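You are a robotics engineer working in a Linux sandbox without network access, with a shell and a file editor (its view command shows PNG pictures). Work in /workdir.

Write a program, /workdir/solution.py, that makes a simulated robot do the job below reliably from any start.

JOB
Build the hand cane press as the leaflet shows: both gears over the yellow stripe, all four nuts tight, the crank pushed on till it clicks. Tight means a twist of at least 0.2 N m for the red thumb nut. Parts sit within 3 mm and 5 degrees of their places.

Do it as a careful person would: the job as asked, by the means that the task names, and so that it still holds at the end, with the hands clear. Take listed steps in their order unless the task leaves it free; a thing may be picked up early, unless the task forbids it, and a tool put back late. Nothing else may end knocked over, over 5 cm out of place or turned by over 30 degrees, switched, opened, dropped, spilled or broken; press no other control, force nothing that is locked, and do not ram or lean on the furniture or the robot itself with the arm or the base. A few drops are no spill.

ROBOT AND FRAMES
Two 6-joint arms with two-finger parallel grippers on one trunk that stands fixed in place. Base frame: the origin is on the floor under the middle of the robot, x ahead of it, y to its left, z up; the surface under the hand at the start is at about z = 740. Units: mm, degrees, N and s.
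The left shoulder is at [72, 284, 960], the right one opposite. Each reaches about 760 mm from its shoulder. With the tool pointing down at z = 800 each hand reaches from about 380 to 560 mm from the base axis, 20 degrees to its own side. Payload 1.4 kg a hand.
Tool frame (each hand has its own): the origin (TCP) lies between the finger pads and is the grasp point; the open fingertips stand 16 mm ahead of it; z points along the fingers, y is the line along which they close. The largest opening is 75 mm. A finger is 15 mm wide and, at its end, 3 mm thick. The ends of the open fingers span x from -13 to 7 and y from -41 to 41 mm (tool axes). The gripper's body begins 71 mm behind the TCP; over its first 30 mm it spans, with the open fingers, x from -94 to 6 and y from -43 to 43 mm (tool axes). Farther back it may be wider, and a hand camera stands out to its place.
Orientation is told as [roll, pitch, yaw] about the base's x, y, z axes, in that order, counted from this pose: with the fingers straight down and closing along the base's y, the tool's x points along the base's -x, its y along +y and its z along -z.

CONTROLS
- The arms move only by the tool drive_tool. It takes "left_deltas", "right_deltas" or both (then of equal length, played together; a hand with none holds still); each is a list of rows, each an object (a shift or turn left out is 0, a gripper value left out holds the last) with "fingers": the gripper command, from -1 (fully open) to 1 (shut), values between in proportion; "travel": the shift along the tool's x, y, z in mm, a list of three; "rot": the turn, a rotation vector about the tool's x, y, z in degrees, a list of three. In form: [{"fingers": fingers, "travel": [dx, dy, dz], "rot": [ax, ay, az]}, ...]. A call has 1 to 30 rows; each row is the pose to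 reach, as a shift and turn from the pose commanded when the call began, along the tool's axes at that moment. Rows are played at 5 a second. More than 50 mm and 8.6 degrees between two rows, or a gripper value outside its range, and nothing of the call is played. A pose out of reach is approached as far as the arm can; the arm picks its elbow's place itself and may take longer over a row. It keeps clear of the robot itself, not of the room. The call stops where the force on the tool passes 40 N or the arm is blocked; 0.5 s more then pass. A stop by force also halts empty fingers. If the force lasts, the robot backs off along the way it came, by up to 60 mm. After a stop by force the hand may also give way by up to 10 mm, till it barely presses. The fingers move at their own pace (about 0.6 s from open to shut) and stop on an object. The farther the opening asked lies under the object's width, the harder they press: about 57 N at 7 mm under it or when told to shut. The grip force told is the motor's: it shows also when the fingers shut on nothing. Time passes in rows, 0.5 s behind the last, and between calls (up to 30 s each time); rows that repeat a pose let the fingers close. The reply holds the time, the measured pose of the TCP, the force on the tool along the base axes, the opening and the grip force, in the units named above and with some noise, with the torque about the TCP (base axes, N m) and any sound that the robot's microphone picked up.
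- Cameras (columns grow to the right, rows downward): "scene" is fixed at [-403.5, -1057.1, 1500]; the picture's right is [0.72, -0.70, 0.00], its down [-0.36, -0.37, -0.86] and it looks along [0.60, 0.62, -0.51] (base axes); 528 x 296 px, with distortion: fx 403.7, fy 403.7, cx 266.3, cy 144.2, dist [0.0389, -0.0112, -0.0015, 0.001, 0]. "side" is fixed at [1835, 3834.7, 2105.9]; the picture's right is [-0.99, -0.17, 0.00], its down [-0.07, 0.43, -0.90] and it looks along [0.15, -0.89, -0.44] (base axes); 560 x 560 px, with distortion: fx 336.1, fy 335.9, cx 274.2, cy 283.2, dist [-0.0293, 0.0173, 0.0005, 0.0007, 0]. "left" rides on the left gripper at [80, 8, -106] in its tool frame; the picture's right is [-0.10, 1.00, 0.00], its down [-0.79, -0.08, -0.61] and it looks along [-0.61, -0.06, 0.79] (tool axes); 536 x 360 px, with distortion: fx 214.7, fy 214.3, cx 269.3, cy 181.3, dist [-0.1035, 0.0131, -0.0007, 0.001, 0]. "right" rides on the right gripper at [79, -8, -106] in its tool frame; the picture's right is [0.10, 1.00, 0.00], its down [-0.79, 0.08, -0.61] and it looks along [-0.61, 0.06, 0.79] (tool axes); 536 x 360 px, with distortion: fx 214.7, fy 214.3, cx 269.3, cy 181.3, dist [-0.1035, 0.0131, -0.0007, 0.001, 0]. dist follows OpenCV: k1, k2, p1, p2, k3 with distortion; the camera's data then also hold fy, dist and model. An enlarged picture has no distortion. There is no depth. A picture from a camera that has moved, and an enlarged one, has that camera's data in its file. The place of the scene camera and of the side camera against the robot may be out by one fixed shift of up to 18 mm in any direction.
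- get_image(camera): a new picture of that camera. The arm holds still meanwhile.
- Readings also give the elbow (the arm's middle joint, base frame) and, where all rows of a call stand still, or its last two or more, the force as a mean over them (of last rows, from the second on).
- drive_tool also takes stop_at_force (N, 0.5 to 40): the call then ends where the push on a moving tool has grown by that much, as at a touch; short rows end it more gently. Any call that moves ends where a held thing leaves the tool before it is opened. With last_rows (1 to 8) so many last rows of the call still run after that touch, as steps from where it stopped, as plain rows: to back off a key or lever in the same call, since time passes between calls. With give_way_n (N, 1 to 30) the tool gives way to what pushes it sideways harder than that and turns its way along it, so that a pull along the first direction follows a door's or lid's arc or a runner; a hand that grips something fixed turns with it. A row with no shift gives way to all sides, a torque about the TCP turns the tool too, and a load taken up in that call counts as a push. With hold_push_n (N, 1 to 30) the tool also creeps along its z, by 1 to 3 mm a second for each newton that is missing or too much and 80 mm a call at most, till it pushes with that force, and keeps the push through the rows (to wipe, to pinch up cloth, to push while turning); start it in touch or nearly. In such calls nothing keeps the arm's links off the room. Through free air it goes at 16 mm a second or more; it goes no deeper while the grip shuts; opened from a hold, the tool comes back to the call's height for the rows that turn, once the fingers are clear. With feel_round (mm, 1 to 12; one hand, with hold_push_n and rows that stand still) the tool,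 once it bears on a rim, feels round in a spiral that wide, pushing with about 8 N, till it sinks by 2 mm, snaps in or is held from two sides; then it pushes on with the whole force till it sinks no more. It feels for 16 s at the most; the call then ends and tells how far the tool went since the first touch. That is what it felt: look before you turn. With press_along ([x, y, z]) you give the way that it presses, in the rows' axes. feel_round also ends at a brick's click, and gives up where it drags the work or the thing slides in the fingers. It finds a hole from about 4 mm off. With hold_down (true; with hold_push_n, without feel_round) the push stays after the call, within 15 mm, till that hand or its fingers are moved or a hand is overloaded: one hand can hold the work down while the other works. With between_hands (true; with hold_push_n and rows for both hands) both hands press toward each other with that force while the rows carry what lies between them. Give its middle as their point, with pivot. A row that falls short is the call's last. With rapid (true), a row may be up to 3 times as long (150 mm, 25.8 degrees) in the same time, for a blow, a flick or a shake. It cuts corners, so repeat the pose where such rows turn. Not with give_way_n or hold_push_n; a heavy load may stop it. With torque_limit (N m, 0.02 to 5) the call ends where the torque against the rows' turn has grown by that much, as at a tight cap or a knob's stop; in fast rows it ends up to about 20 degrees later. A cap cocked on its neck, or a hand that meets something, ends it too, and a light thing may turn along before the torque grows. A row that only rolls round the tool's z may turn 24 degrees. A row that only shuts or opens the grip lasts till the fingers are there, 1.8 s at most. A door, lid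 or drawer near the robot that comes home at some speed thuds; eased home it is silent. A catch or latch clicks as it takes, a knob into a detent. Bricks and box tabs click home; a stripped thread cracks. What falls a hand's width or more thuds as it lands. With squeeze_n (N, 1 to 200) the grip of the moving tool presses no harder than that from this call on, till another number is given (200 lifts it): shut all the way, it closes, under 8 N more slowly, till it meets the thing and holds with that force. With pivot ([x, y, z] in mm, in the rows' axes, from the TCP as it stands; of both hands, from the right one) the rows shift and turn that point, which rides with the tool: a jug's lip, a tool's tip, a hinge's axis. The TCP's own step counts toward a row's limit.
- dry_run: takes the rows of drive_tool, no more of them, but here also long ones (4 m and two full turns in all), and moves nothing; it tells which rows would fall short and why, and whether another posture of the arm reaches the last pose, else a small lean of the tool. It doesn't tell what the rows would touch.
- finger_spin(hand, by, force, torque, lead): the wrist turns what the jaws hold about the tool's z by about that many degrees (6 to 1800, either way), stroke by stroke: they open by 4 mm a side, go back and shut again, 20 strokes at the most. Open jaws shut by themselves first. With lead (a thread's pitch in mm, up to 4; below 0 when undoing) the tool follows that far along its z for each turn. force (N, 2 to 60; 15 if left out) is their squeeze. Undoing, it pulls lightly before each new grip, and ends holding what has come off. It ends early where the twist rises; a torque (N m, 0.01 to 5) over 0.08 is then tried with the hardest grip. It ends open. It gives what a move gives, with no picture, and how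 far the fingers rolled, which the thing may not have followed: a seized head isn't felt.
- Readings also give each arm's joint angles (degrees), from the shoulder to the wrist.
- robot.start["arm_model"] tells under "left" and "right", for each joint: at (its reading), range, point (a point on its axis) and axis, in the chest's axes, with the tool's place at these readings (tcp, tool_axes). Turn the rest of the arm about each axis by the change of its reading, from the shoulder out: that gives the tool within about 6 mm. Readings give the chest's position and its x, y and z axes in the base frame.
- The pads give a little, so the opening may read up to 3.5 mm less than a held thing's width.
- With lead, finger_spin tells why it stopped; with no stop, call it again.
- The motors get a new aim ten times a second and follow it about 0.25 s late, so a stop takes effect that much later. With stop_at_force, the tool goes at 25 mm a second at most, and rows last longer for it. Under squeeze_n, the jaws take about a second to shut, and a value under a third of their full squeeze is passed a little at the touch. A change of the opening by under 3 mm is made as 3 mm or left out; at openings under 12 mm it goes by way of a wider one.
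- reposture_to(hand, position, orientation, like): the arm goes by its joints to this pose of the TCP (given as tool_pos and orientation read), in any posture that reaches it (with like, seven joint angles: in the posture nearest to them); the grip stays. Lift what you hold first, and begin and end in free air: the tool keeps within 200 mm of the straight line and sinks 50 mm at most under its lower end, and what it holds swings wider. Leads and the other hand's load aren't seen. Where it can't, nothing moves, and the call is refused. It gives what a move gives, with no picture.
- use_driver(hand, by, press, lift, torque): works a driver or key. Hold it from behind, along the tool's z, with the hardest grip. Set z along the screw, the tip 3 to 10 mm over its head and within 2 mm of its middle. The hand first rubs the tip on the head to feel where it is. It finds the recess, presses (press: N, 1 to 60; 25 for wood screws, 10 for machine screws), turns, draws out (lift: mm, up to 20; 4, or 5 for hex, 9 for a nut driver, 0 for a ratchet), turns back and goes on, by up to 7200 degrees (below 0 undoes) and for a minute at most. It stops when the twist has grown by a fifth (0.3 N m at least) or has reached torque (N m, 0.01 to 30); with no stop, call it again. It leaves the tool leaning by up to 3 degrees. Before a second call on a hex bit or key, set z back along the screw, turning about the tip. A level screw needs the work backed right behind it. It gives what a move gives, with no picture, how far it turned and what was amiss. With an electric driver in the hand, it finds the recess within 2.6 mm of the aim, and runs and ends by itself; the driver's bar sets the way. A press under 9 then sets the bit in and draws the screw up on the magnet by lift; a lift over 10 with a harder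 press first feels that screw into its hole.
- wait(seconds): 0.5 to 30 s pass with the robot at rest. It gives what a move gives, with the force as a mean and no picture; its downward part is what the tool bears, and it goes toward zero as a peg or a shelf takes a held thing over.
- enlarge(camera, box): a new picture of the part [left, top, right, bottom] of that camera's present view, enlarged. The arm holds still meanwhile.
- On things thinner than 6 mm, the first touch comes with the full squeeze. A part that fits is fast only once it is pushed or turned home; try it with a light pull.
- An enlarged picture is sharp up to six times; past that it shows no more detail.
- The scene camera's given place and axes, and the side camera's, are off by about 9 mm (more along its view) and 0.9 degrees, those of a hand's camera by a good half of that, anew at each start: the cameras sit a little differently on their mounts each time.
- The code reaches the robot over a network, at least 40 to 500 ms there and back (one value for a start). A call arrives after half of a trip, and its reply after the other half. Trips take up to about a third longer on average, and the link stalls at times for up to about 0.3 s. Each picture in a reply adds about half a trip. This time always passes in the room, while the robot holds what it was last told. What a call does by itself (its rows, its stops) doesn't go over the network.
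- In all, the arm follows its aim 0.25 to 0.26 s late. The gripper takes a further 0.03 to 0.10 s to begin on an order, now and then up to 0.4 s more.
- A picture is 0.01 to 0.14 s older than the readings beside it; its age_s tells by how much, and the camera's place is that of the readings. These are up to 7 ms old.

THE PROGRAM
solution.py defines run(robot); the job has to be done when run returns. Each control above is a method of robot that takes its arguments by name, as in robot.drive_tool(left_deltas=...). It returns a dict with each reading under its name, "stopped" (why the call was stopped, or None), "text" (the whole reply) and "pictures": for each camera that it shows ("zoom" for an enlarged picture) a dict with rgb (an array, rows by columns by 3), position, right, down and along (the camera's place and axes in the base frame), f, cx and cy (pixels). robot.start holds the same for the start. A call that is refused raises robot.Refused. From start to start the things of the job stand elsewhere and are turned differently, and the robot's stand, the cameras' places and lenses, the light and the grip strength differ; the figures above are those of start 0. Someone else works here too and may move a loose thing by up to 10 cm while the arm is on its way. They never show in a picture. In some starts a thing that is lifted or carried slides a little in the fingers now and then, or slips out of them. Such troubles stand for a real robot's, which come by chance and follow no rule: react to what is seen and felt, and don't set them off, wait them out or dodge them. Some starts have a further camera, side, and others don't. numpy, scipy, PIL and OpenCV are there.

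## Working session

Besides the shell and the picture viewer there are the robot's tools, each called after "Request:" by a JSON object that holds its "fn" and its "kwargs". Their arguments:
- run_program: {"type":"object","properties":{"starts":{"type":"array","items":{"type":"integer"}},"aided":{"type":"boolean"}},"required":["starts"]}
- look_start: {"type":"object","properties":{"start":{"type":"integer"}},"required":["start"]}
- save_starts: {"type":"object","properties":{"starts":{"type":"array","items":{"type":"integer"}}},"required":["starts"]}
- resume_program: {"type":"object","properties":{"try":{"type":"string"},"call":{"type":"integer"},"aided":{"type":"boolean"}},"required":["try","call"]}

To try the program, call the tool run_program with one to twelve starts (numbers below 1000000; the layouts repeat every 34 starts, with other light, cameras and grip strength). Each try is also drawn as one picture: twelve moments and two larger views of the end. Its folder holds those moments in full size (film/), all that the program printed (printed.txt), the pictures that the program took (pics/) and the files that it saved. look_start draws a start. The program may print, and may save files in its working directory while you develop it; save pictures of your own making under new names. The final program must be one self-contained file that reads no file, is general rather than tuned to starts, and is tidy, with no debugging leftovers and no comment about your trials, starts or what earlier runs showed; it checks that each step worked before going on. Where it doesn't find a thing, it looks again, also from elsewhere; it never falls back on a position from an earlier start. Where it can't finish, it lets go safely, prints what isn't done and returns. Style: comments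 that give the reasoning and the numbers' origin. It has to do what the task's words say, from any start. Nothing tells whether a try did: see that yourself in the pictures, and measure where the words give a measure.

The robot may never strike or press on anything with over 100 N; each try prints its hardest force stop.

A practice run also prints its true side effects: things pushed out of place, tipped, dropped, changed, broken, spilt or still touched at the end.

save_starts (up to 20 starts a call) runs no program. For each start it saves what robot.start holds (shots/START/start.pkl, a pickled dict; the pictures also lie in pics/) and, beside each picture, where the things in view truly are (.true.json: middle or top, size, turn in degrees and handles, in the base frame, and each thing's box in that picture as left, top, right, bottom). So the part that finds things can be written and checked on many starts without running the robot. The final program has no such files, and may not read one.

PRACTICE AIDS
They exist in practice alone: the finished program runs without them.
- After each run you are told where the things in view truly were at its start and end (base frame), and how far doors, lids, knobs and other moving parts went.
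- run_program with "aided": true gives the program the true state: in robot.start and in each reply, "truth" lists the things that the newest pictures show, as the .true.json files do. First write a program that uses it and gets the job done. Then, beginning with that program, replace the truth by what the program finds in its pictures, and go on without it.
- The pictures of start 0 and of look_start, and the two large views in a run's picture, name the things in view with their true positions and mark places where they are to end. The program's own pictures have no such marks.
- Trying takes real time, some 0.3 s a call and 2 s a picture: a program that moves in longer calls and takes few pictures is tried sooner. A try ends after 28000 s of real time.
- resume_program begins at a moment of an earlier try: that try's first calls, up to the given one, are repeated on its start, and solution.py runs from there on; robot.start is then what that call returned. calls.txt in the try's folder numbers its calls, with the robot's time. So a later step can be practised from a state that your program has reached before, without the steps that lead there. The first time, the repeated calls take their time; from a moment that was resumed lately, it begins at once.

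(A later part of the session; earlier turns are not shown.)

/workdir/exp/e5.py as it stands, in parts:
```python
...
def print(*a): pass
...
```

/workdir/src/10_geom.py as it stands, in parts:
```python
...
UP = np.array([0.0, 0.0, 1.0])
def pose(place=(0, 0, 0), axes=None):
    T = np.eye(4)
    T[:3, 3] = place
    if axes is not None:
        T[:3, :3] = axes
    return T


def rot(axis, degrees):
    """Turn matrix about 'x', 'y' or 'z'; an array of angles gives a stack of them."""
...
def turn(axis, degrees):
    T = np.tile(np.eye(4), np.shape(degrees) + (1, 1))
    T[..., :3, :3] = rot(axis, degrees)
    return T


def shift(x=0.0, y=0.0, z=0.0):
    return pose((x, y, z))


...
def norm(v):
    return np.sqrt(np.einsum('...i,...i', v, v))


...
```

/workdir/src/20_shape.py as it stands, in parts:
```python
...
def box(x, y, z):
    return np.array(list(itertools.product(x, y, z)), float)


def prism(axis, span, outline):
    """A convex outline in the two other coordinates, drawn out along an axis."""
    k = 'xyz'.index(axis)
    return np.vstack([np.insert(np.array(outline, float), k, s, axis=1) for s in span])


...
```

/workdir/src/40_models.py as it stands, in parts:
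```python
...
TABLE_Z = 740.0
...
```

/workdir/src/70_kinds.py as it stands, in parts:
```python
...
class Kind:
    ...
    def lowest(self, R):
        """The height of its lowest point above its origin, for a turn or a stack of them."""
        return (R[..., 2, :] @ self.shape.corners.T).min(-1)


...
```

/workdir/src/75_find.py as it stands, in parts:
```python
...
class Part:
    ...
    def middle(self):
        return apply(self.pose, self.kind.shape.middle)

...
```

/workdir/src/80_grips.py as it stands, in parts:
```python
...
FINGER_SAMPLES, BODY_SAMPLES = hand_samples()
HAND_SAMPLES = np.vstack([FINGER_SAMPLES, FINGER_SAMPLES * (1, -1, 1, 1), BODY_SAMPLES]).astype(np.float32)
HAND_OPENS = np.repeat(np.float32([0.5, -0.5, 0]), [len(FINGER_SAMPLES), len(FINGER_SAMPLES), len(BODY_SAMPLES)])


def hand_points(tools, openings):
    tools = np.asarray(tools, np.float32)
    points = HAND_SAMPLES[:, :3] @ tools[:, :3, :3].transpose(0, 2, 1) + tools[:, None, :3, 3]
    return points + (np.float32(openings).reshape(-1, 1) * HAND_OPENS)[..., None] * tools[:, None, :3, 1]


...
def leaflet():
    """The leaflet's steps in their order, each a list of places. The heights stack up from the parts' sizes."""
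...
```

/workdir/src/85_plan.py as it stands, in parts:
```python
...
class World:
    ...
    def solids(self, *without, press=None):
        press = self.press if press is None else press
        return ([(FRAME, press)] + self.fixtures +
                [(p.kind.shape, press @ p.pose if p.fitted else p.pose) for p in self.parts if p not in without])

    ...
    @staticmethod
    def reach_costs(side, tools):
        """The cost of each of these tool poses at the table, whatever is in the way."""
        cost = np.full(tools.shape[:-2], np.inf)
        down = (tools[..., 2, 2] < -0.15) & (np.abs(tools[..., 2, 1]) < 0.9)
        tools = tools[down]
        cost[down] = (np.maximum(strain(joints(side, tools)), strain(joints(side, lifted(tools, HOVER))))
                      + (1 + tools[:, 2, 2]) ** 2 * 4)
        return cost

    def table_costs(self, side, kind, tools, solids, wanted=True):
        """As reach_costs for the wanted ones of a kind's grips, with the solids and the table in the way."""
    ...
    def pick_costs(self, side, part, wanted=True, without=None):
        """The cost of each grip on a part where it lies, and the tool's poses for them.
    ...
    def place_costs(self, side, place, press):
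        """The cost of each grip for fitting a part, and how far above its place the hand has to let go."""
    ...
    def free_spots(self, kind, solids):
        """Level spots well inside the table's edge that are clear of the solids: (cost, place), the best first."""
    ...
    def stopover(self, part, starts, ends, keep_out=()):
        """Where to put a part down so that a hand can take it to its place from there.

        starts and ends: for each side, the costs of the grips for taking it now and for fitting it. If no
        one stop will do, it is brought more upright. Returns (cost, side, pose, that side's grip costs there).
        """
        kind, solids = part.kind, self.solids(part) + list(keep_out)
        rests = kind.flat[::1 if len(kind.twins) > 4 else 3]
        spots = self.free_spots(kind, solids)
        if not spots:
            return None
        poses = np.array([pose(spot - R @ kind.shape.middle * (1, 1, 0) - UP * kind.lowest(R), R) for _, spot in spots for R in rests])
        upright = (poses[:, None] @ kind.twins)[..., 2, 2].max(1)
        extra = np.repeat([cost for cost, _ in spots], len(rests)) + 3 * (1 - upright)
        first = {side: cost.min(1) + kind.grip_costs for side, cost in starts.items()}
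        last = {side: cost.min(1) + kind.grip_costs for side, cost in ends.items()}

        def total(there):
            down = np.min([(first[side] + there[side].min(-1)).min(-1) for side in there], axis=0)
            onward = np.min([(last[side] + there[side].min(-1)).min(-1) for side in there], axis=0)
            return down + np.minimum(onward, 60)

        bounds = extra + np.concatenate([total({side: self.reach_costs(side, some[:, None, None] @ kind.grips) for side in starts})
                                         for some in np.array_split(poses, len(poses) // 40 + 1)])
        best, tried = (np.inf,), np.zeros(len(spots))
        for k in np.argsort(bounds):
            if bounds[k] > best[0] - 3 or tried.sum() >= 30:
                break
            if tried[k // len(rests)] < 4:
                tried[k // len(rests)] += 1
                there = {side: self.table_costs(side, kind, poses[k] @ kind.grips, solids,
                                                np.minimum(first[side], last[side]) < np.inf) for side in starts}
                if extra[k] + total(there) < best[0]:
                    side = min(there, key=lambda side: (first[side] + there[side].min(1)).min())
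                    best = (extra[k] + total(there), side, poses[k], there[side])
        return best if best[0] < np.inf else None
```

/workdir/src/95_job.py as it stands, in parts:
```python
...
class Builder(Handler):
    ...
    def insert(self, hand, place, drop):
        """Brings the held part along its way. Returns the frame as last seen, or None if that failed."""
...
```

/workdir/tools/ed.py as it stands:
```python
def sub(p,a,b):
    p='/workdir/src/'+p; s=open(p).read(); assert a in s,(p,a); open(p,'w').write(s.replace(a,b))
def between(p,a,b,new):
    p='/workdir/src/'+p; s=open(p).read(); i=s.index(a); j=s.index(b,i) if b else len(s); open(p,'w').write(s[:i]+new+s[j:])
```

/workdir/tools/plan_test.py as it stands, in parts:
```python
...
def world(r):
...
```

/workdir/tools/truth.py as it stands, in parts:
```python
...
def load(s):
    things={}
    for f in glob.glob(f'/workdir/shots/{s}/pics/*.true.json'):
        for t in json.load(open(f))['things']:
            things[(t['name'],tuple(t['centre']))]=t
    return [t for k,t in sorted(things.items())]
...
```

```bash
cd /workdir; cat > /tmp/t.py <<'EOF'
import sys; sys.argv=['x']; exec(open('/workdir/tools/plan_test.py').read())
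for r,at in (('014_start4',(468,-80)),('014_start12',(485,-130))):
    W=world(r); F=W.press; d=np.clip(F[0,3]-435,0,175); W.press=F@shift(y=-d)
    p=min(W.parts,key=lambda p:norm(p.middle[:2]-at)); kind=p.kind; place=leaflet()[2][1]
    E={s:W.place_costs(s,place,W.press)[0] for s in(1,-1)}; ST={s:W.pick_costs(s,p)[0] for s in E}
    sp=W.free_spots(kind,W.solids(p)); print(r,[(round(c,1),x[:2].round().tolist()) for c,x in sp])
    def d(c): return [(int(i),np.round(kind.grips[i,0][:3,2],1).tolist(),int(kind.widths[i])) for i in np.flatnonzero(c.min(1)<np.inf)][::3]
    for s in E: print(s,'start',d(ST[s]),'\n  end',d(E[s]))
    print(p.pose.round(2))
EOF
python3 /tmp/t.py | cut -c1-900
```

```text
load 1.1082794666290283 766 [('feed plate', (86, 2)), ('crank', (509, 1)), ('nut', (72, 24)), ('brass block', (204, 2)), ('short roller', (170, 24)), ('pan', (495, 2)), ('strainer', (29, 2)), ('white block', (175, 4)), ('bridge', (135, 4)), ('black block', (198, 2))]
014_start4 [(np.float64(0.7), [613.0, -5.0]), (np.float64(0.8), [613.0, 40.0]), (np.float64(0.8), [613.0, 85.0]), (np.float64(1.0), [598.0, -50.0]), (np.float64(1.0), [643.0, -35.0]), (np.float64(1.1), [658.0, 10.0]), (np.float64(1.1), [658.0, 55.0]), (np.float64(1.2), [658.0, 100.0]), (np.float64(1.4), [658.0, 145.0]), (np.float64(2.2), [583.0, 115.0]), (np.float64(2.7), [568.0, 40.0]), (np.float64(3.1), [568.0, -125.0]), (np.float64(3.4), [433.0, -200.0]), (np.float64(3.4), [403.0, 460.0]), (np.float64(3.5), [568.0, -5.0]), (np.float64(3.6), [448.0, 475.0])]
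1 start [] 
  end [(76, [0.0, -1.0, -0.2], 25), (88, [0.0, -0.9, -0.3], 25), (94, [0.0, -0.9, -0.5], 25), (100, [0.0, -0.8, -0.6], 25), (106, [0.0, -0.8, -0.6], 25), (114, [0.0, -0.6, -0.8], 25), (122, [0.0, -0.5, -0.9], 25), (130, [0.0, -0.3, -0.9], 25), (136, [0.0, -0.2, -1.0], 25)]
-1 start [(167, [-0.9, 0.0, -0.5], 40)] 
  end [(68, [0.0, -1.0, -0.0], 25), (74, [0.0, -1.0, -0.0], 25), (80, [0.0, -1.0, -0.2], 25), (86, [0.0, -0.9, -0.3], 25), (92, [0.0, -0.9, -0.5], 25), (98, [0.0, -0.9, -0.5], 25), (104, [0.0, -0.8, -0.6], 25), (112, [0.0, -0.6, -0.8], 25)]
[[  0.27  -0.95   0.13 467.71]
 [  0.85   0.3    0.43 -79.95]
 [ -0.45  -0.01   0.89 758.22]
 [  0.     0.     0.     1.  ]]
014_start12 [(np.float64(0.7), [608.0, 5.0]), (np.float64(0.7), [608.0, -40.0]), (np.float64(0.7), [608.0, 50.0]), (np.float64(0.8), [608.0, -85.0]), (np.float64(0.8), [608.0, 95.0]), (np.float64(2.9), [383.0, 425.0]), (np.float64(3.0), [563.0, -10.0]), (np.float64(3.1), [428.0, 440.0]), (np.float64(3.3), [473.0, 440.0]), (np.float64(3.3), [548.0, 425.0]), (np.float64(3.5), [518.0, 455.0]), (np.float64(3.7), [593.0, 440.0]), (np.float64(3.8), [623.0, -430.0]), (np.float64(3.8), [563.0, 35.0]), (np.float64(3.9), [563.0, -55.0]), (np.float64(3.9), [578.0, -460.0])]
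1 start [] 
  end [(76, [0.0, -1.0, -0.2], 25), (82, [0.0, -1.0, -0.2], 25), (88, [0.0, -0.9, -0.3], 25), (94, [0.0, -0.9, -0.5], 25), (100, [0.0, -0.8, -0.6], 25), (106, [0.0, -0.8, -0.6], 25), (114, [0.0, -0.6, -0.8], 25), (122, [0.0, -0.5, -0.9], 25), (130, [0.0, -0.3, -0.9], 25), (136, [0.0, -0.2, -1.0], 25)]
-1 start [(160, [-0.7, 0.0, -0.7], 40), (179, [-1.0, 0.0, 0.3], 40)] 
  end [(68, [0.0, -1.0, -0.0], 25), (74, [0.0, -1.0, -0.0], 25), (80, [0.0, -1.0, -0.2], 25), (86, [0.0, -0.9, -0.3], 25), (92, [0.0, -0.9, -0.5], 25), (98, [0.0, -0.9, -0.5], 25), (104, [0.0, -0.8, -0.6], 25), (112, [0.0, -0.6, -0.8], 25), (120, [0.0, -0.5, -0.9], 25)]
[[   0.07   -0.99    0.14  484.66]
 [   0.44    0.15    0.89 -129.81]
 [  -0.9    -0.      0.44  762.44]
 [   0.      0.      0.      1.  ]]
```

```bash
cd /workdir; cat > /tmp/e.py <<'EOF'
import sys; sys.path.insert(0,'/workdir/tools')
from ed import *
between('85_plan.py','    def reach_costs','        tools = tools[down]','''    def reach_costs(side, tools, level=TABLE_Z):
        """The cost of each of these tool poses above a bare top at that level."""
        cost = np.full(tools.shape[:-2], np.inf)
        down = (tools[..., 2, 2] < -0.15) & (np.abs(tools[..., 2, 1]) < 0.9) & ((tools[..., 2, :] @ HAND_CORNERS.T).min(-1) > level)
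''')
between('85_plan.py','''        starts and ends: for each side''',None,'''        starts and ends: for each side, the costs of the grips for taking it now and for fitting it.
        Returns (cost, side, pose, that side's grip costs there), or None.
        """
        kind, solids = part.kind, self.solids(part) + list(keep_out)
        rests = kind.flat[::1 if len(kind.twins) > 4 else 3]
        spots = self.free_spots(kind, solids)
        if not spots:
            return None
        poses = np.array([[pose(spot - R @ kind.shape.middle * (1, 1, 0) - UP * kind.lowest(R), R) for R in rests] for _, spot in spots])
        reach = {side: np.vstack([self.reach_costs(side, some[:, None, None] @ kind.grips, spot[2]).min(-1)
                                  for some, (_, spot) in zip(poses, spots)]) for side in starts}
        poses = poses.reshape(-1, 4, 4)
        extra = np.repeat([cost for cost, _ in spots], len(rests)) + 3 * (1 - (poses[:, None] @ kind.twins)[..., 2, 2].max(1))
        first, last = [{side: cost.min(1) + kind.grip_costs for side, cost in costs.items()} for costs in (starts, ends)]

        def cheapest(costs, there):
            return np.min([(costs[side] + there[side]).min(-1) for side in there], axis=0)

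        def total(there):
            return cheapest(first, there) + np.minimum(cheapest(last, there), 80)

        # A grip that won't do for fitting it may still do for carrying it on to a second stop.
        onward = extra + cheapest(last, reach)
        last = {side: np.minimum(last[side], 25 + kind.grip_costs + (reach[side] + onward[:, None]).min(0)) for side in reach}
        bounds = extra + total(reach)
        best, tried = (np.inf,), np.zeros(len(spots))
        for k in np.argsort(bounds):
            if bounds[k] > best[0] - 3 or tried.sum() >= 30 and best[0] < np.inf:
                break
            if tried[k // len(rests)] < (4 if best[0] < np.inf else 10):
                tried[k // len(rests)] += 1
                wanted = {side: (first[side] < np.inf) | (last[side] + reach[side][k] < bounds[k] + 8) for side in starts}
                there = {side: self.table_costs(side, kind, poses[k] @ kind.grips, solids, wanted[side]) for side in starts}
                cost = extra[k] + total({side: there[side].min(1) for side in there})
                if cost < best[0]:
                    side = min(there, key=lambda side: (first[side] + there[side].min(1)).min())
                    best = (cost, side, poses[k], there[side])
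        return best if best[0] < np.inf else None


''')
sub('80_grips.py','''

def hand_points''','''# A few of its outermost points, for a quick test against the table.
HAND_CORNERS = np.insert(np.vstack([box((-6, 6), (-5, 5), [16]), box((-96, 8), (-44, 44), (-102, -66)), [(96, 0, -114)]]), 3, 1, axis=1)


def hand_points''')
sub('80_grips.py','len(BODY_SAMPLES)])\n# A few','len(BODY_SAMPLES)])\n# A few') if 0 else None
EOF
python3 /tmp/e.py; grep -n -B3 -A3 "^HAND_CORNERS" src/80_grips.py | cut -c1-100
(python3 tools/plan_test.py 014_start10 014_start12 014_start4 > /tmp/a.txt 2>&1 &  python3 tools/plan_test.py 014_start17 014_start21 014_start9 > /tmp/b.txt 2>&1; wait); cat /tmp/a.txt /tmp/b.txt | grep -E "==|NONE|Error|stop [3-9][0-9]\." | cut -c1-460
```

```text
23-HAND_SAMPLES = np.vstack([FINGER_SAMPLES, FINGER_SAMPLES * (1, -1, 1, 1), BODY_SAMPLES]).astype(n
24-HAND_OPENS = np.repeat(np.float32([0.5, -0.5, 0]), [len(FINGER_SAMPLES), len(FINGER_SAMPLES), len
25-# A few of its outermost points, for a quick test against the table.
26:HAND_CORNERS = np.insert(np.vstack([box((-6, 6), (-5, 5), [16]), box((-96, 8), (-44, 44), (-102, 
27-
28-
29-def hand_points(tools, openings):
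== 014_start10 [435.14  78.5 ]
crank       [86.  0.] t2.5 goal 6.7 0.1  | at [ 650. -288.  755.] up [-0.1  1.  -0.1] start inf/inf/inf 14.5/inf/0.2 stop 35.9 side-1 at[471. -99. 761.] | direct 12.1 side-1 drop0 [24.  8. -0.] tilt30 x[-0.9  0.   0.5] spin90
== 014_start12 [435. -10.]
pan         [0. 0.] t7.4 goal 1.4 1.1  | at [457. 303. 762.] up [ 0. -0. -1.] start inf/inf/inf inf/inf/inf NONE
brass block [-64.   0.] t1.8 goal 3.0 1.5  | at [ 485. -130.  762.] up [-0.9 -0.   0.4] start inf/1.3/1.3 14.9/0.0/0.0 stop 103.6 side-1 at[608.  50. 753.] | at [608.  50. 753.] up [1. 0. 0.] start 15.4/3.7/3.7 1.5/1.5/1.5 stop 60.0 side1 at[473. 215. 761.] | at [473. 215. 761.] up [1. 0. 0.] start 0.0/0.0/0.0 inf/inf/inf stop 14.3 side1 at[488. 155. 762.] | direct 5.0 side1 drop60 [-0. -2.  9.] tilt20 x[-0.  -0.9 -0.3]
== 014_start4 [438.  40.]
brass block [-64.   0.] t1.6 goal 3.6 1.5  | at [468. -80. 758.] up [-0.5 -0.   0.9] start inf/0.1/0.1 3.3/0.0/0.0 NONE
== 014_start17 [438.03 -16.05]
== 014_start21 [435. 190.]
== 014_start9 [438.  40.]
```

```bash
cd /workdir; cat > /tmp/e.py <<'EOF'
import sys; sys.path.insert(0,'/workdir/tools')
from ed import *
between('80_grips.py','HAND_CORNERS =','\n\n\ndef hand_points','''HAND_CORNERS = np.insert(np.vstack([prism('y', (-5, 5), [(7, 17), (-7, 17), (-15.5, 4), (96, -114)]),
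                                    box((-96, 8), (-44, 44), (-102, -66))]), 3, 1, axis=1)''')
EOF
python3 /tmp/e.py; python3 tools/plan_test.py 014_start4 2>&1 | grep -E "==|NONE|Error|stop [3-9][0-9]\." | cut -c1-460
```

```text
== 014_start4 [438.  40.]
brass block [-64.   0.] t1.5 goal 3.6 1.5  | at [468. -80. 758.] up [-0.5 -0.   0.9] start inf/0.1/0.1 3.3/0.0/0.0 NONE
```

```bash
cd /workdir; cat > /tmp/t.py <<'EOF'
import sys; sys.argv=['x']; exec(open('/workdir/tools/plan_test.py').read())
for r,at in (('014_start4',(468,-80)),):
    W=world(r); F=W.press; d=np.clip(F[0,3]-435,0,175); W.press=F@shift(y=-d)
    p=min(W.parts,key=lambda p:norm(p.middle[:2]-at)); kind=p.kind; place=leaflet()[2][1]
    ST={s:W.pick_costs(s,p)[0] for s in (1,-1)}
    print(np.argwhere(ST[-1]<np.inf), kind.grips[167,0].round(2))
    for R in kind.rests:
        T=pose((613,-5,740-kind.lowest(R)),R)
        c=[(W.reach_costs(-1,turn('z',0)@pose(T[:3,3],rot('z',a)@R)@kind.grips[167],740).min(), W.table_costs(-1,kind,pose(T[:3,3],rot('z',a)@R)@kind.grips,W.solids(p))[167].min()) for a in range(0,360,30)]
        print(R[2].round(),np.array(c).T)
EOF
python3 /tmp/t.py | cut -c1-900
```

```text
load 0.9065485000610352 766 [('feed plate', (86, 2)), ('crank', (509, 1)), ('nut', (72, 24)), ('brass block', (204, 2)), ('short roller', (170, 24)), ('pan', (495, 2)), ('strainer', (29, 2)), ('white block', (175, 4)), ('bridge', (135, 4)), ('black block', (198, 2))]
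[[167   1]] [[ 0.5   0.   -0.87 14.06]
 [ 0.   -1.    0.    0.  ]
 [-0.87  0.   -0.5   2.  ]
 [ 0.    0.    0.    1.  ]]
[0. 0. 1.] [[inf inf inf inf inf inf inf inf inf inf inf inf]
 [inf inf inf inf inf inf inf inf inf inf inf inf]]
[ 0.  0. -1.] [[inf inf inf inf inf inf inf inf inf inf inf inf]
 [inf inf inf inf inf inf inf inf inf inf inf inf]]
[1. 0. 0.] [[inf inf inf inf inf inf inf inf inf inf inf inf]
 [inf inf inf inf inf inf inf inf inf inf inf inf]]
[0. 1. 0.] [[inf inf inf inf inf inf inf inf inf inf inf inf]
 [inf inf inf inf inf inf inf inf inf inf inf inf]]
```

```bash
cd /workdir; cat tools/truth.py; python3 - <<'EOF'
import json,glob
f=sorted(glob.glob('/workdir/shots/2/**/*.true.json',recursive=True)); print(f)
for x in f:
    d=json.load(open(x)); 
    print(str(d)[:900]); 
EOF
grep -h -B3 -A3 "left the tool" runs/0*/log.txt | cut -c1-200 | head -12
```

```text
import json,glob,sys,pickle,os,numpy as np
def load(s):
    things={}
    for f in glob.glob(f'/workdir/shots/{s}/pics/*.true.json'):
        for t in json.load(open(f))['things']:
            things[(t['name'],tuple(t['centre']))]=t
    return [t for k,t in sorted(things.items())]
if __name__=='__main__':
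  names=set()
  for s in range(34):
    T=load(s)
    d=pickle.load(open(f'shots/{s}/start.pkl','rb'))
    fr=[t for t in T if 'frame' in t['name']][0]
    names|={t['name'] for t in T}
    print(s,len(T),'frame',fr['centre'][:2],fr['yaw'],'|',' '.join(f"{t['name'].split()[0]}:t{t['tilt']}z{t['foot_top_z'][0]:.0f}" for t in T if (t['tilt']!=0 or t['foot_top_z'][0]<745) and 'frame' not in t['name'] and not ('roller' in t['name'] and t['tilt']==90 and t['foot_top_z'][0]==753)))
  print(names)
['/workdir/shots/2/pics/000_left.true.json', '/workdir/shots/2/pics/000_right.true.json', '/workdir/shots/2/pics/000_scene.true.json', '/workdir/shots/2/pics/000_side.true.json']
{'time_s': 0.0, 'things': [{'name': 'short-shafted roller', 'centre': [599.0, 357.0, 780.0], 'size': [53.0, 53.0, 172.0], 'yaw': -115.0, 'tilt': 90, 'foot_top_z': [753.0, 806.0], 'box': [298, 197, 381, 232]}, {'name': 'hand press frame', 'centre': [613.0, 90.0, 831.0], 'size': [200.0, 160.0, 182.0], 'yaw': -90.0, 'tilt': 0, 'foot_top_z': [740.0, 922.0], 'box': [169, 185, 264, 291]}, {'name': 'long-shafted roller', 'centre': [690.0, 363.0, 780.0], 'size': [53.0, 53.0, 197.0], 'yaw': -117.0, 'tilt': 90, 'foot_top_z': [753.0, 806.0], 'box': [294, 232, 329, 254]}, {'name': 'juice pan', 'centre': [428.0, 442.0, 761.0], 'size': [108.0, 58.0, 26.0], 'yaw': 150.0, 'tilt': 8, 'foot_top_z': [740.0, 782.0], 'box': [363, 107, 430, 174]}, {'name': 'pulp strainer', 'centre': [536.0, 264.0, 758.0], 'size': [98.0, 48.0, 21.0], 'yaw': -78.0, 'tilt': 0, 'foot_top_z': [748.0, 769.0], 'box': [270, 175, 319,
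{'time_s': 0.0, 'things': [{'name': 'short-shafted roller', 'centre': [599.0, 357.0, 780.0], 'size': [53.0, 53.0, 172.0], 'yaw': -115.0, 'tilt': 90, 'foot_top_z': [753.0, 806.0], 'box': [500, 239, 552, 265]}, {'name': 'hand press frame', 'centre': [613.0, 90.0, 831.0], 'size': [200.0, 160.0, 182.0], 'yaw': -90.0, 'tilt': 0, 'foot_top_z': [740.0, 922.0], 'box': [400, 219, 526, 322]}, {'name': 'long-shafted roller', 'centre': [690.0, 363.0, 780.0], 'size': [53.0, 53.0, 197.0], 'yaw': -117.0, 'tilt': 90, 'foot_top_z': [753.0, 806.0], 'box': [478, 258, 540, 280]}, {'name': 'juice pan', 'centre': [428.0, 442.0, 761.0], 'size': [108.0, 58.0, 26.0], 'yaw': 150.0, 'tilt': 8, 'foot_top_z': [740.0, 782.0]}, {'name': 'pulp strainer', 'centre': [536.0, 264.0, 758.0], 'size': [98.0, 48.0, 21.0], 'yaw': -78.0, 'tilt': 0, 'foot_top_z': [748.0, 769.0], 'box': [493, 222, 532, 238]}, {'name': 'feed plate'
{'time_s': 0.0, 'things': [{'name': 'short-shafted roller', 'centre': [599.0, 357.0, 780.0], 'size': [53.0, 53.0, 172.0], 'yaw': -115.0, 'tilt': 90, 'foot_top_z': [753.0, 806.0], 'box': [408, 124, 417, 130]}, {'name': 'hand press frame', 'centre': [613.0, 90.0, 831.0], 'size': [200.0, 160.0, 182.0], 'yaw': -90.0, 'tilt': 0, 'foot_top_z': [740.0, 922.0], 'box': [417, 112, 435, 129]}, {'name': 'long-shafted roller', 'centre': [690.0, 363.0, 780.0], 'size': [53.0, 53.0, 197.0], 'yaw': -117.0, 'tilt': 90, 'foot_top_z': [753.0, 806.0], 'box': [401, 123, 410, 129]}, {'name': 'juice pan', 'centre': [428.0, 442.0, 761.0], 'size': [108.0, 58.0, 26.0], 'yaw': 150.0, 'tilt': 8, 'foot_top_z': [740.0, 782.0], 'box': [418, 130, 428, 135]}, {'name': 'pulp strainer', 'centre': [536.0, 264.0, 758.0], 'size': [98.0, 48.0, 21.0], 'yaw': -78.0, 'tilt': 0, 'foot_top_z': [748.0, 769.0]}, {'name': 'feed plate'
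{'time_s': 0.0, 'things': [{'name': 'short-shafted roller', 'centre': [599.0, 357.0, 780.0], 'size': [53.0, 53.0, 172.0], 'yaw': -115.0, 'tilt': 90, 'foot_top_z': [753.0, 806.0], 'box': [332, 137, 371, 207]}, {'name': 'hand press frame', 'centre': [613.0, 90.0, 831.0], 'size': [200.0, 160.0, 182.0], 'yaw': -90.0, 'tilt': 0, 'foot_top_z': [740.0, 922.0], 'box': [317, 202, 402, 334]}, {'name': 'long-shafted roller', 'centre': [690.0, 363.0, 780.0], 'size': [53.0, 53.0, 197.0], 'yaw': -117.0, 'tilt': 90, 'foot_top_z': [753.0, 806.0], 'box': [373, 133, 413, 211]}, {'name': 'juice pan', 'centre': [428.0, 442.0, 761.0], 'size': [108.0, 58.0, 26.0], 'yaw': 150.0, 'tilt': 8, 'foot_top_z': [740.0, 782.0], 'box': [254, 132, 302, 168]}, {'name': 'pulp strainer', 'centre': [536.0, 264.0, 758.0], 'size': [98.0, 48.0, 21.0], 'yaw': -78.0, 'tilt': 0, 'foot_top_z': [748.0, 769.0], 'box': [307, 195, 338,
  79       both [540.8 108.7 802.6] lag[ 7.8 -2.7  1.1 -0.2 -1.3 -0.3] F[ 8.3 -3.9 -0.9] [520.8 -16.5 826.4] lag[ 5.2  1.8  2.5  1.4 -2.6 -0.6] F[ 24.4  12.  -15. ]
  80       !! drive_tool None left joints allow a turn about the tool's z of: [10.0, -100.0] | right joints allow a turn about the tool's z of: [90.0, -10.0]
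  80       both [533.7 107.9 802.7] lag[17.1 -5.2  1.5 -0.3 -3.5 -1. ] F[12.6 -4.6 -0.7] [506.8 -15.8 830.3] lag[ 6.   3.6  7.1  2.3 -3.2 -1.1] F[ 18.3   6.3 -10.5]
  81       !! drive_tool stopped in row 1 (right hand): the held thing left the tool; the commanded pose is now the measured one left joints allow a turn about the tool's z of: [10.0, -100.0] | right 
  81       both [527.3 108.8 801.8] lag[29.8 -6.4  1.  -0.5 -5.6 -1.3] F[-2.4  0.7 -0.3] [472.6 -15.2 841.4] lag[-14.9   5.6  20.1   0.7  -0.8   0.4] F[-0.5  0.  -0.4]
  82       !! drive_tool None left joints allow a turn about the tool's z of: [10.0, -100.0] | right joints allow a turn about the tool's z of: [90.0, -10.0]
  82       both [527.2 108.9 801.8] lag[-0.1  0.1  0.   0.1 -0.   0.1] F[ 0.3 -0.5 -0.2] [472.5 -15.2 841.5] lag[-0.1  0.   0.1 -0.1 -0.  -0.1] F[-0.6 -0.2 -1. ]
```

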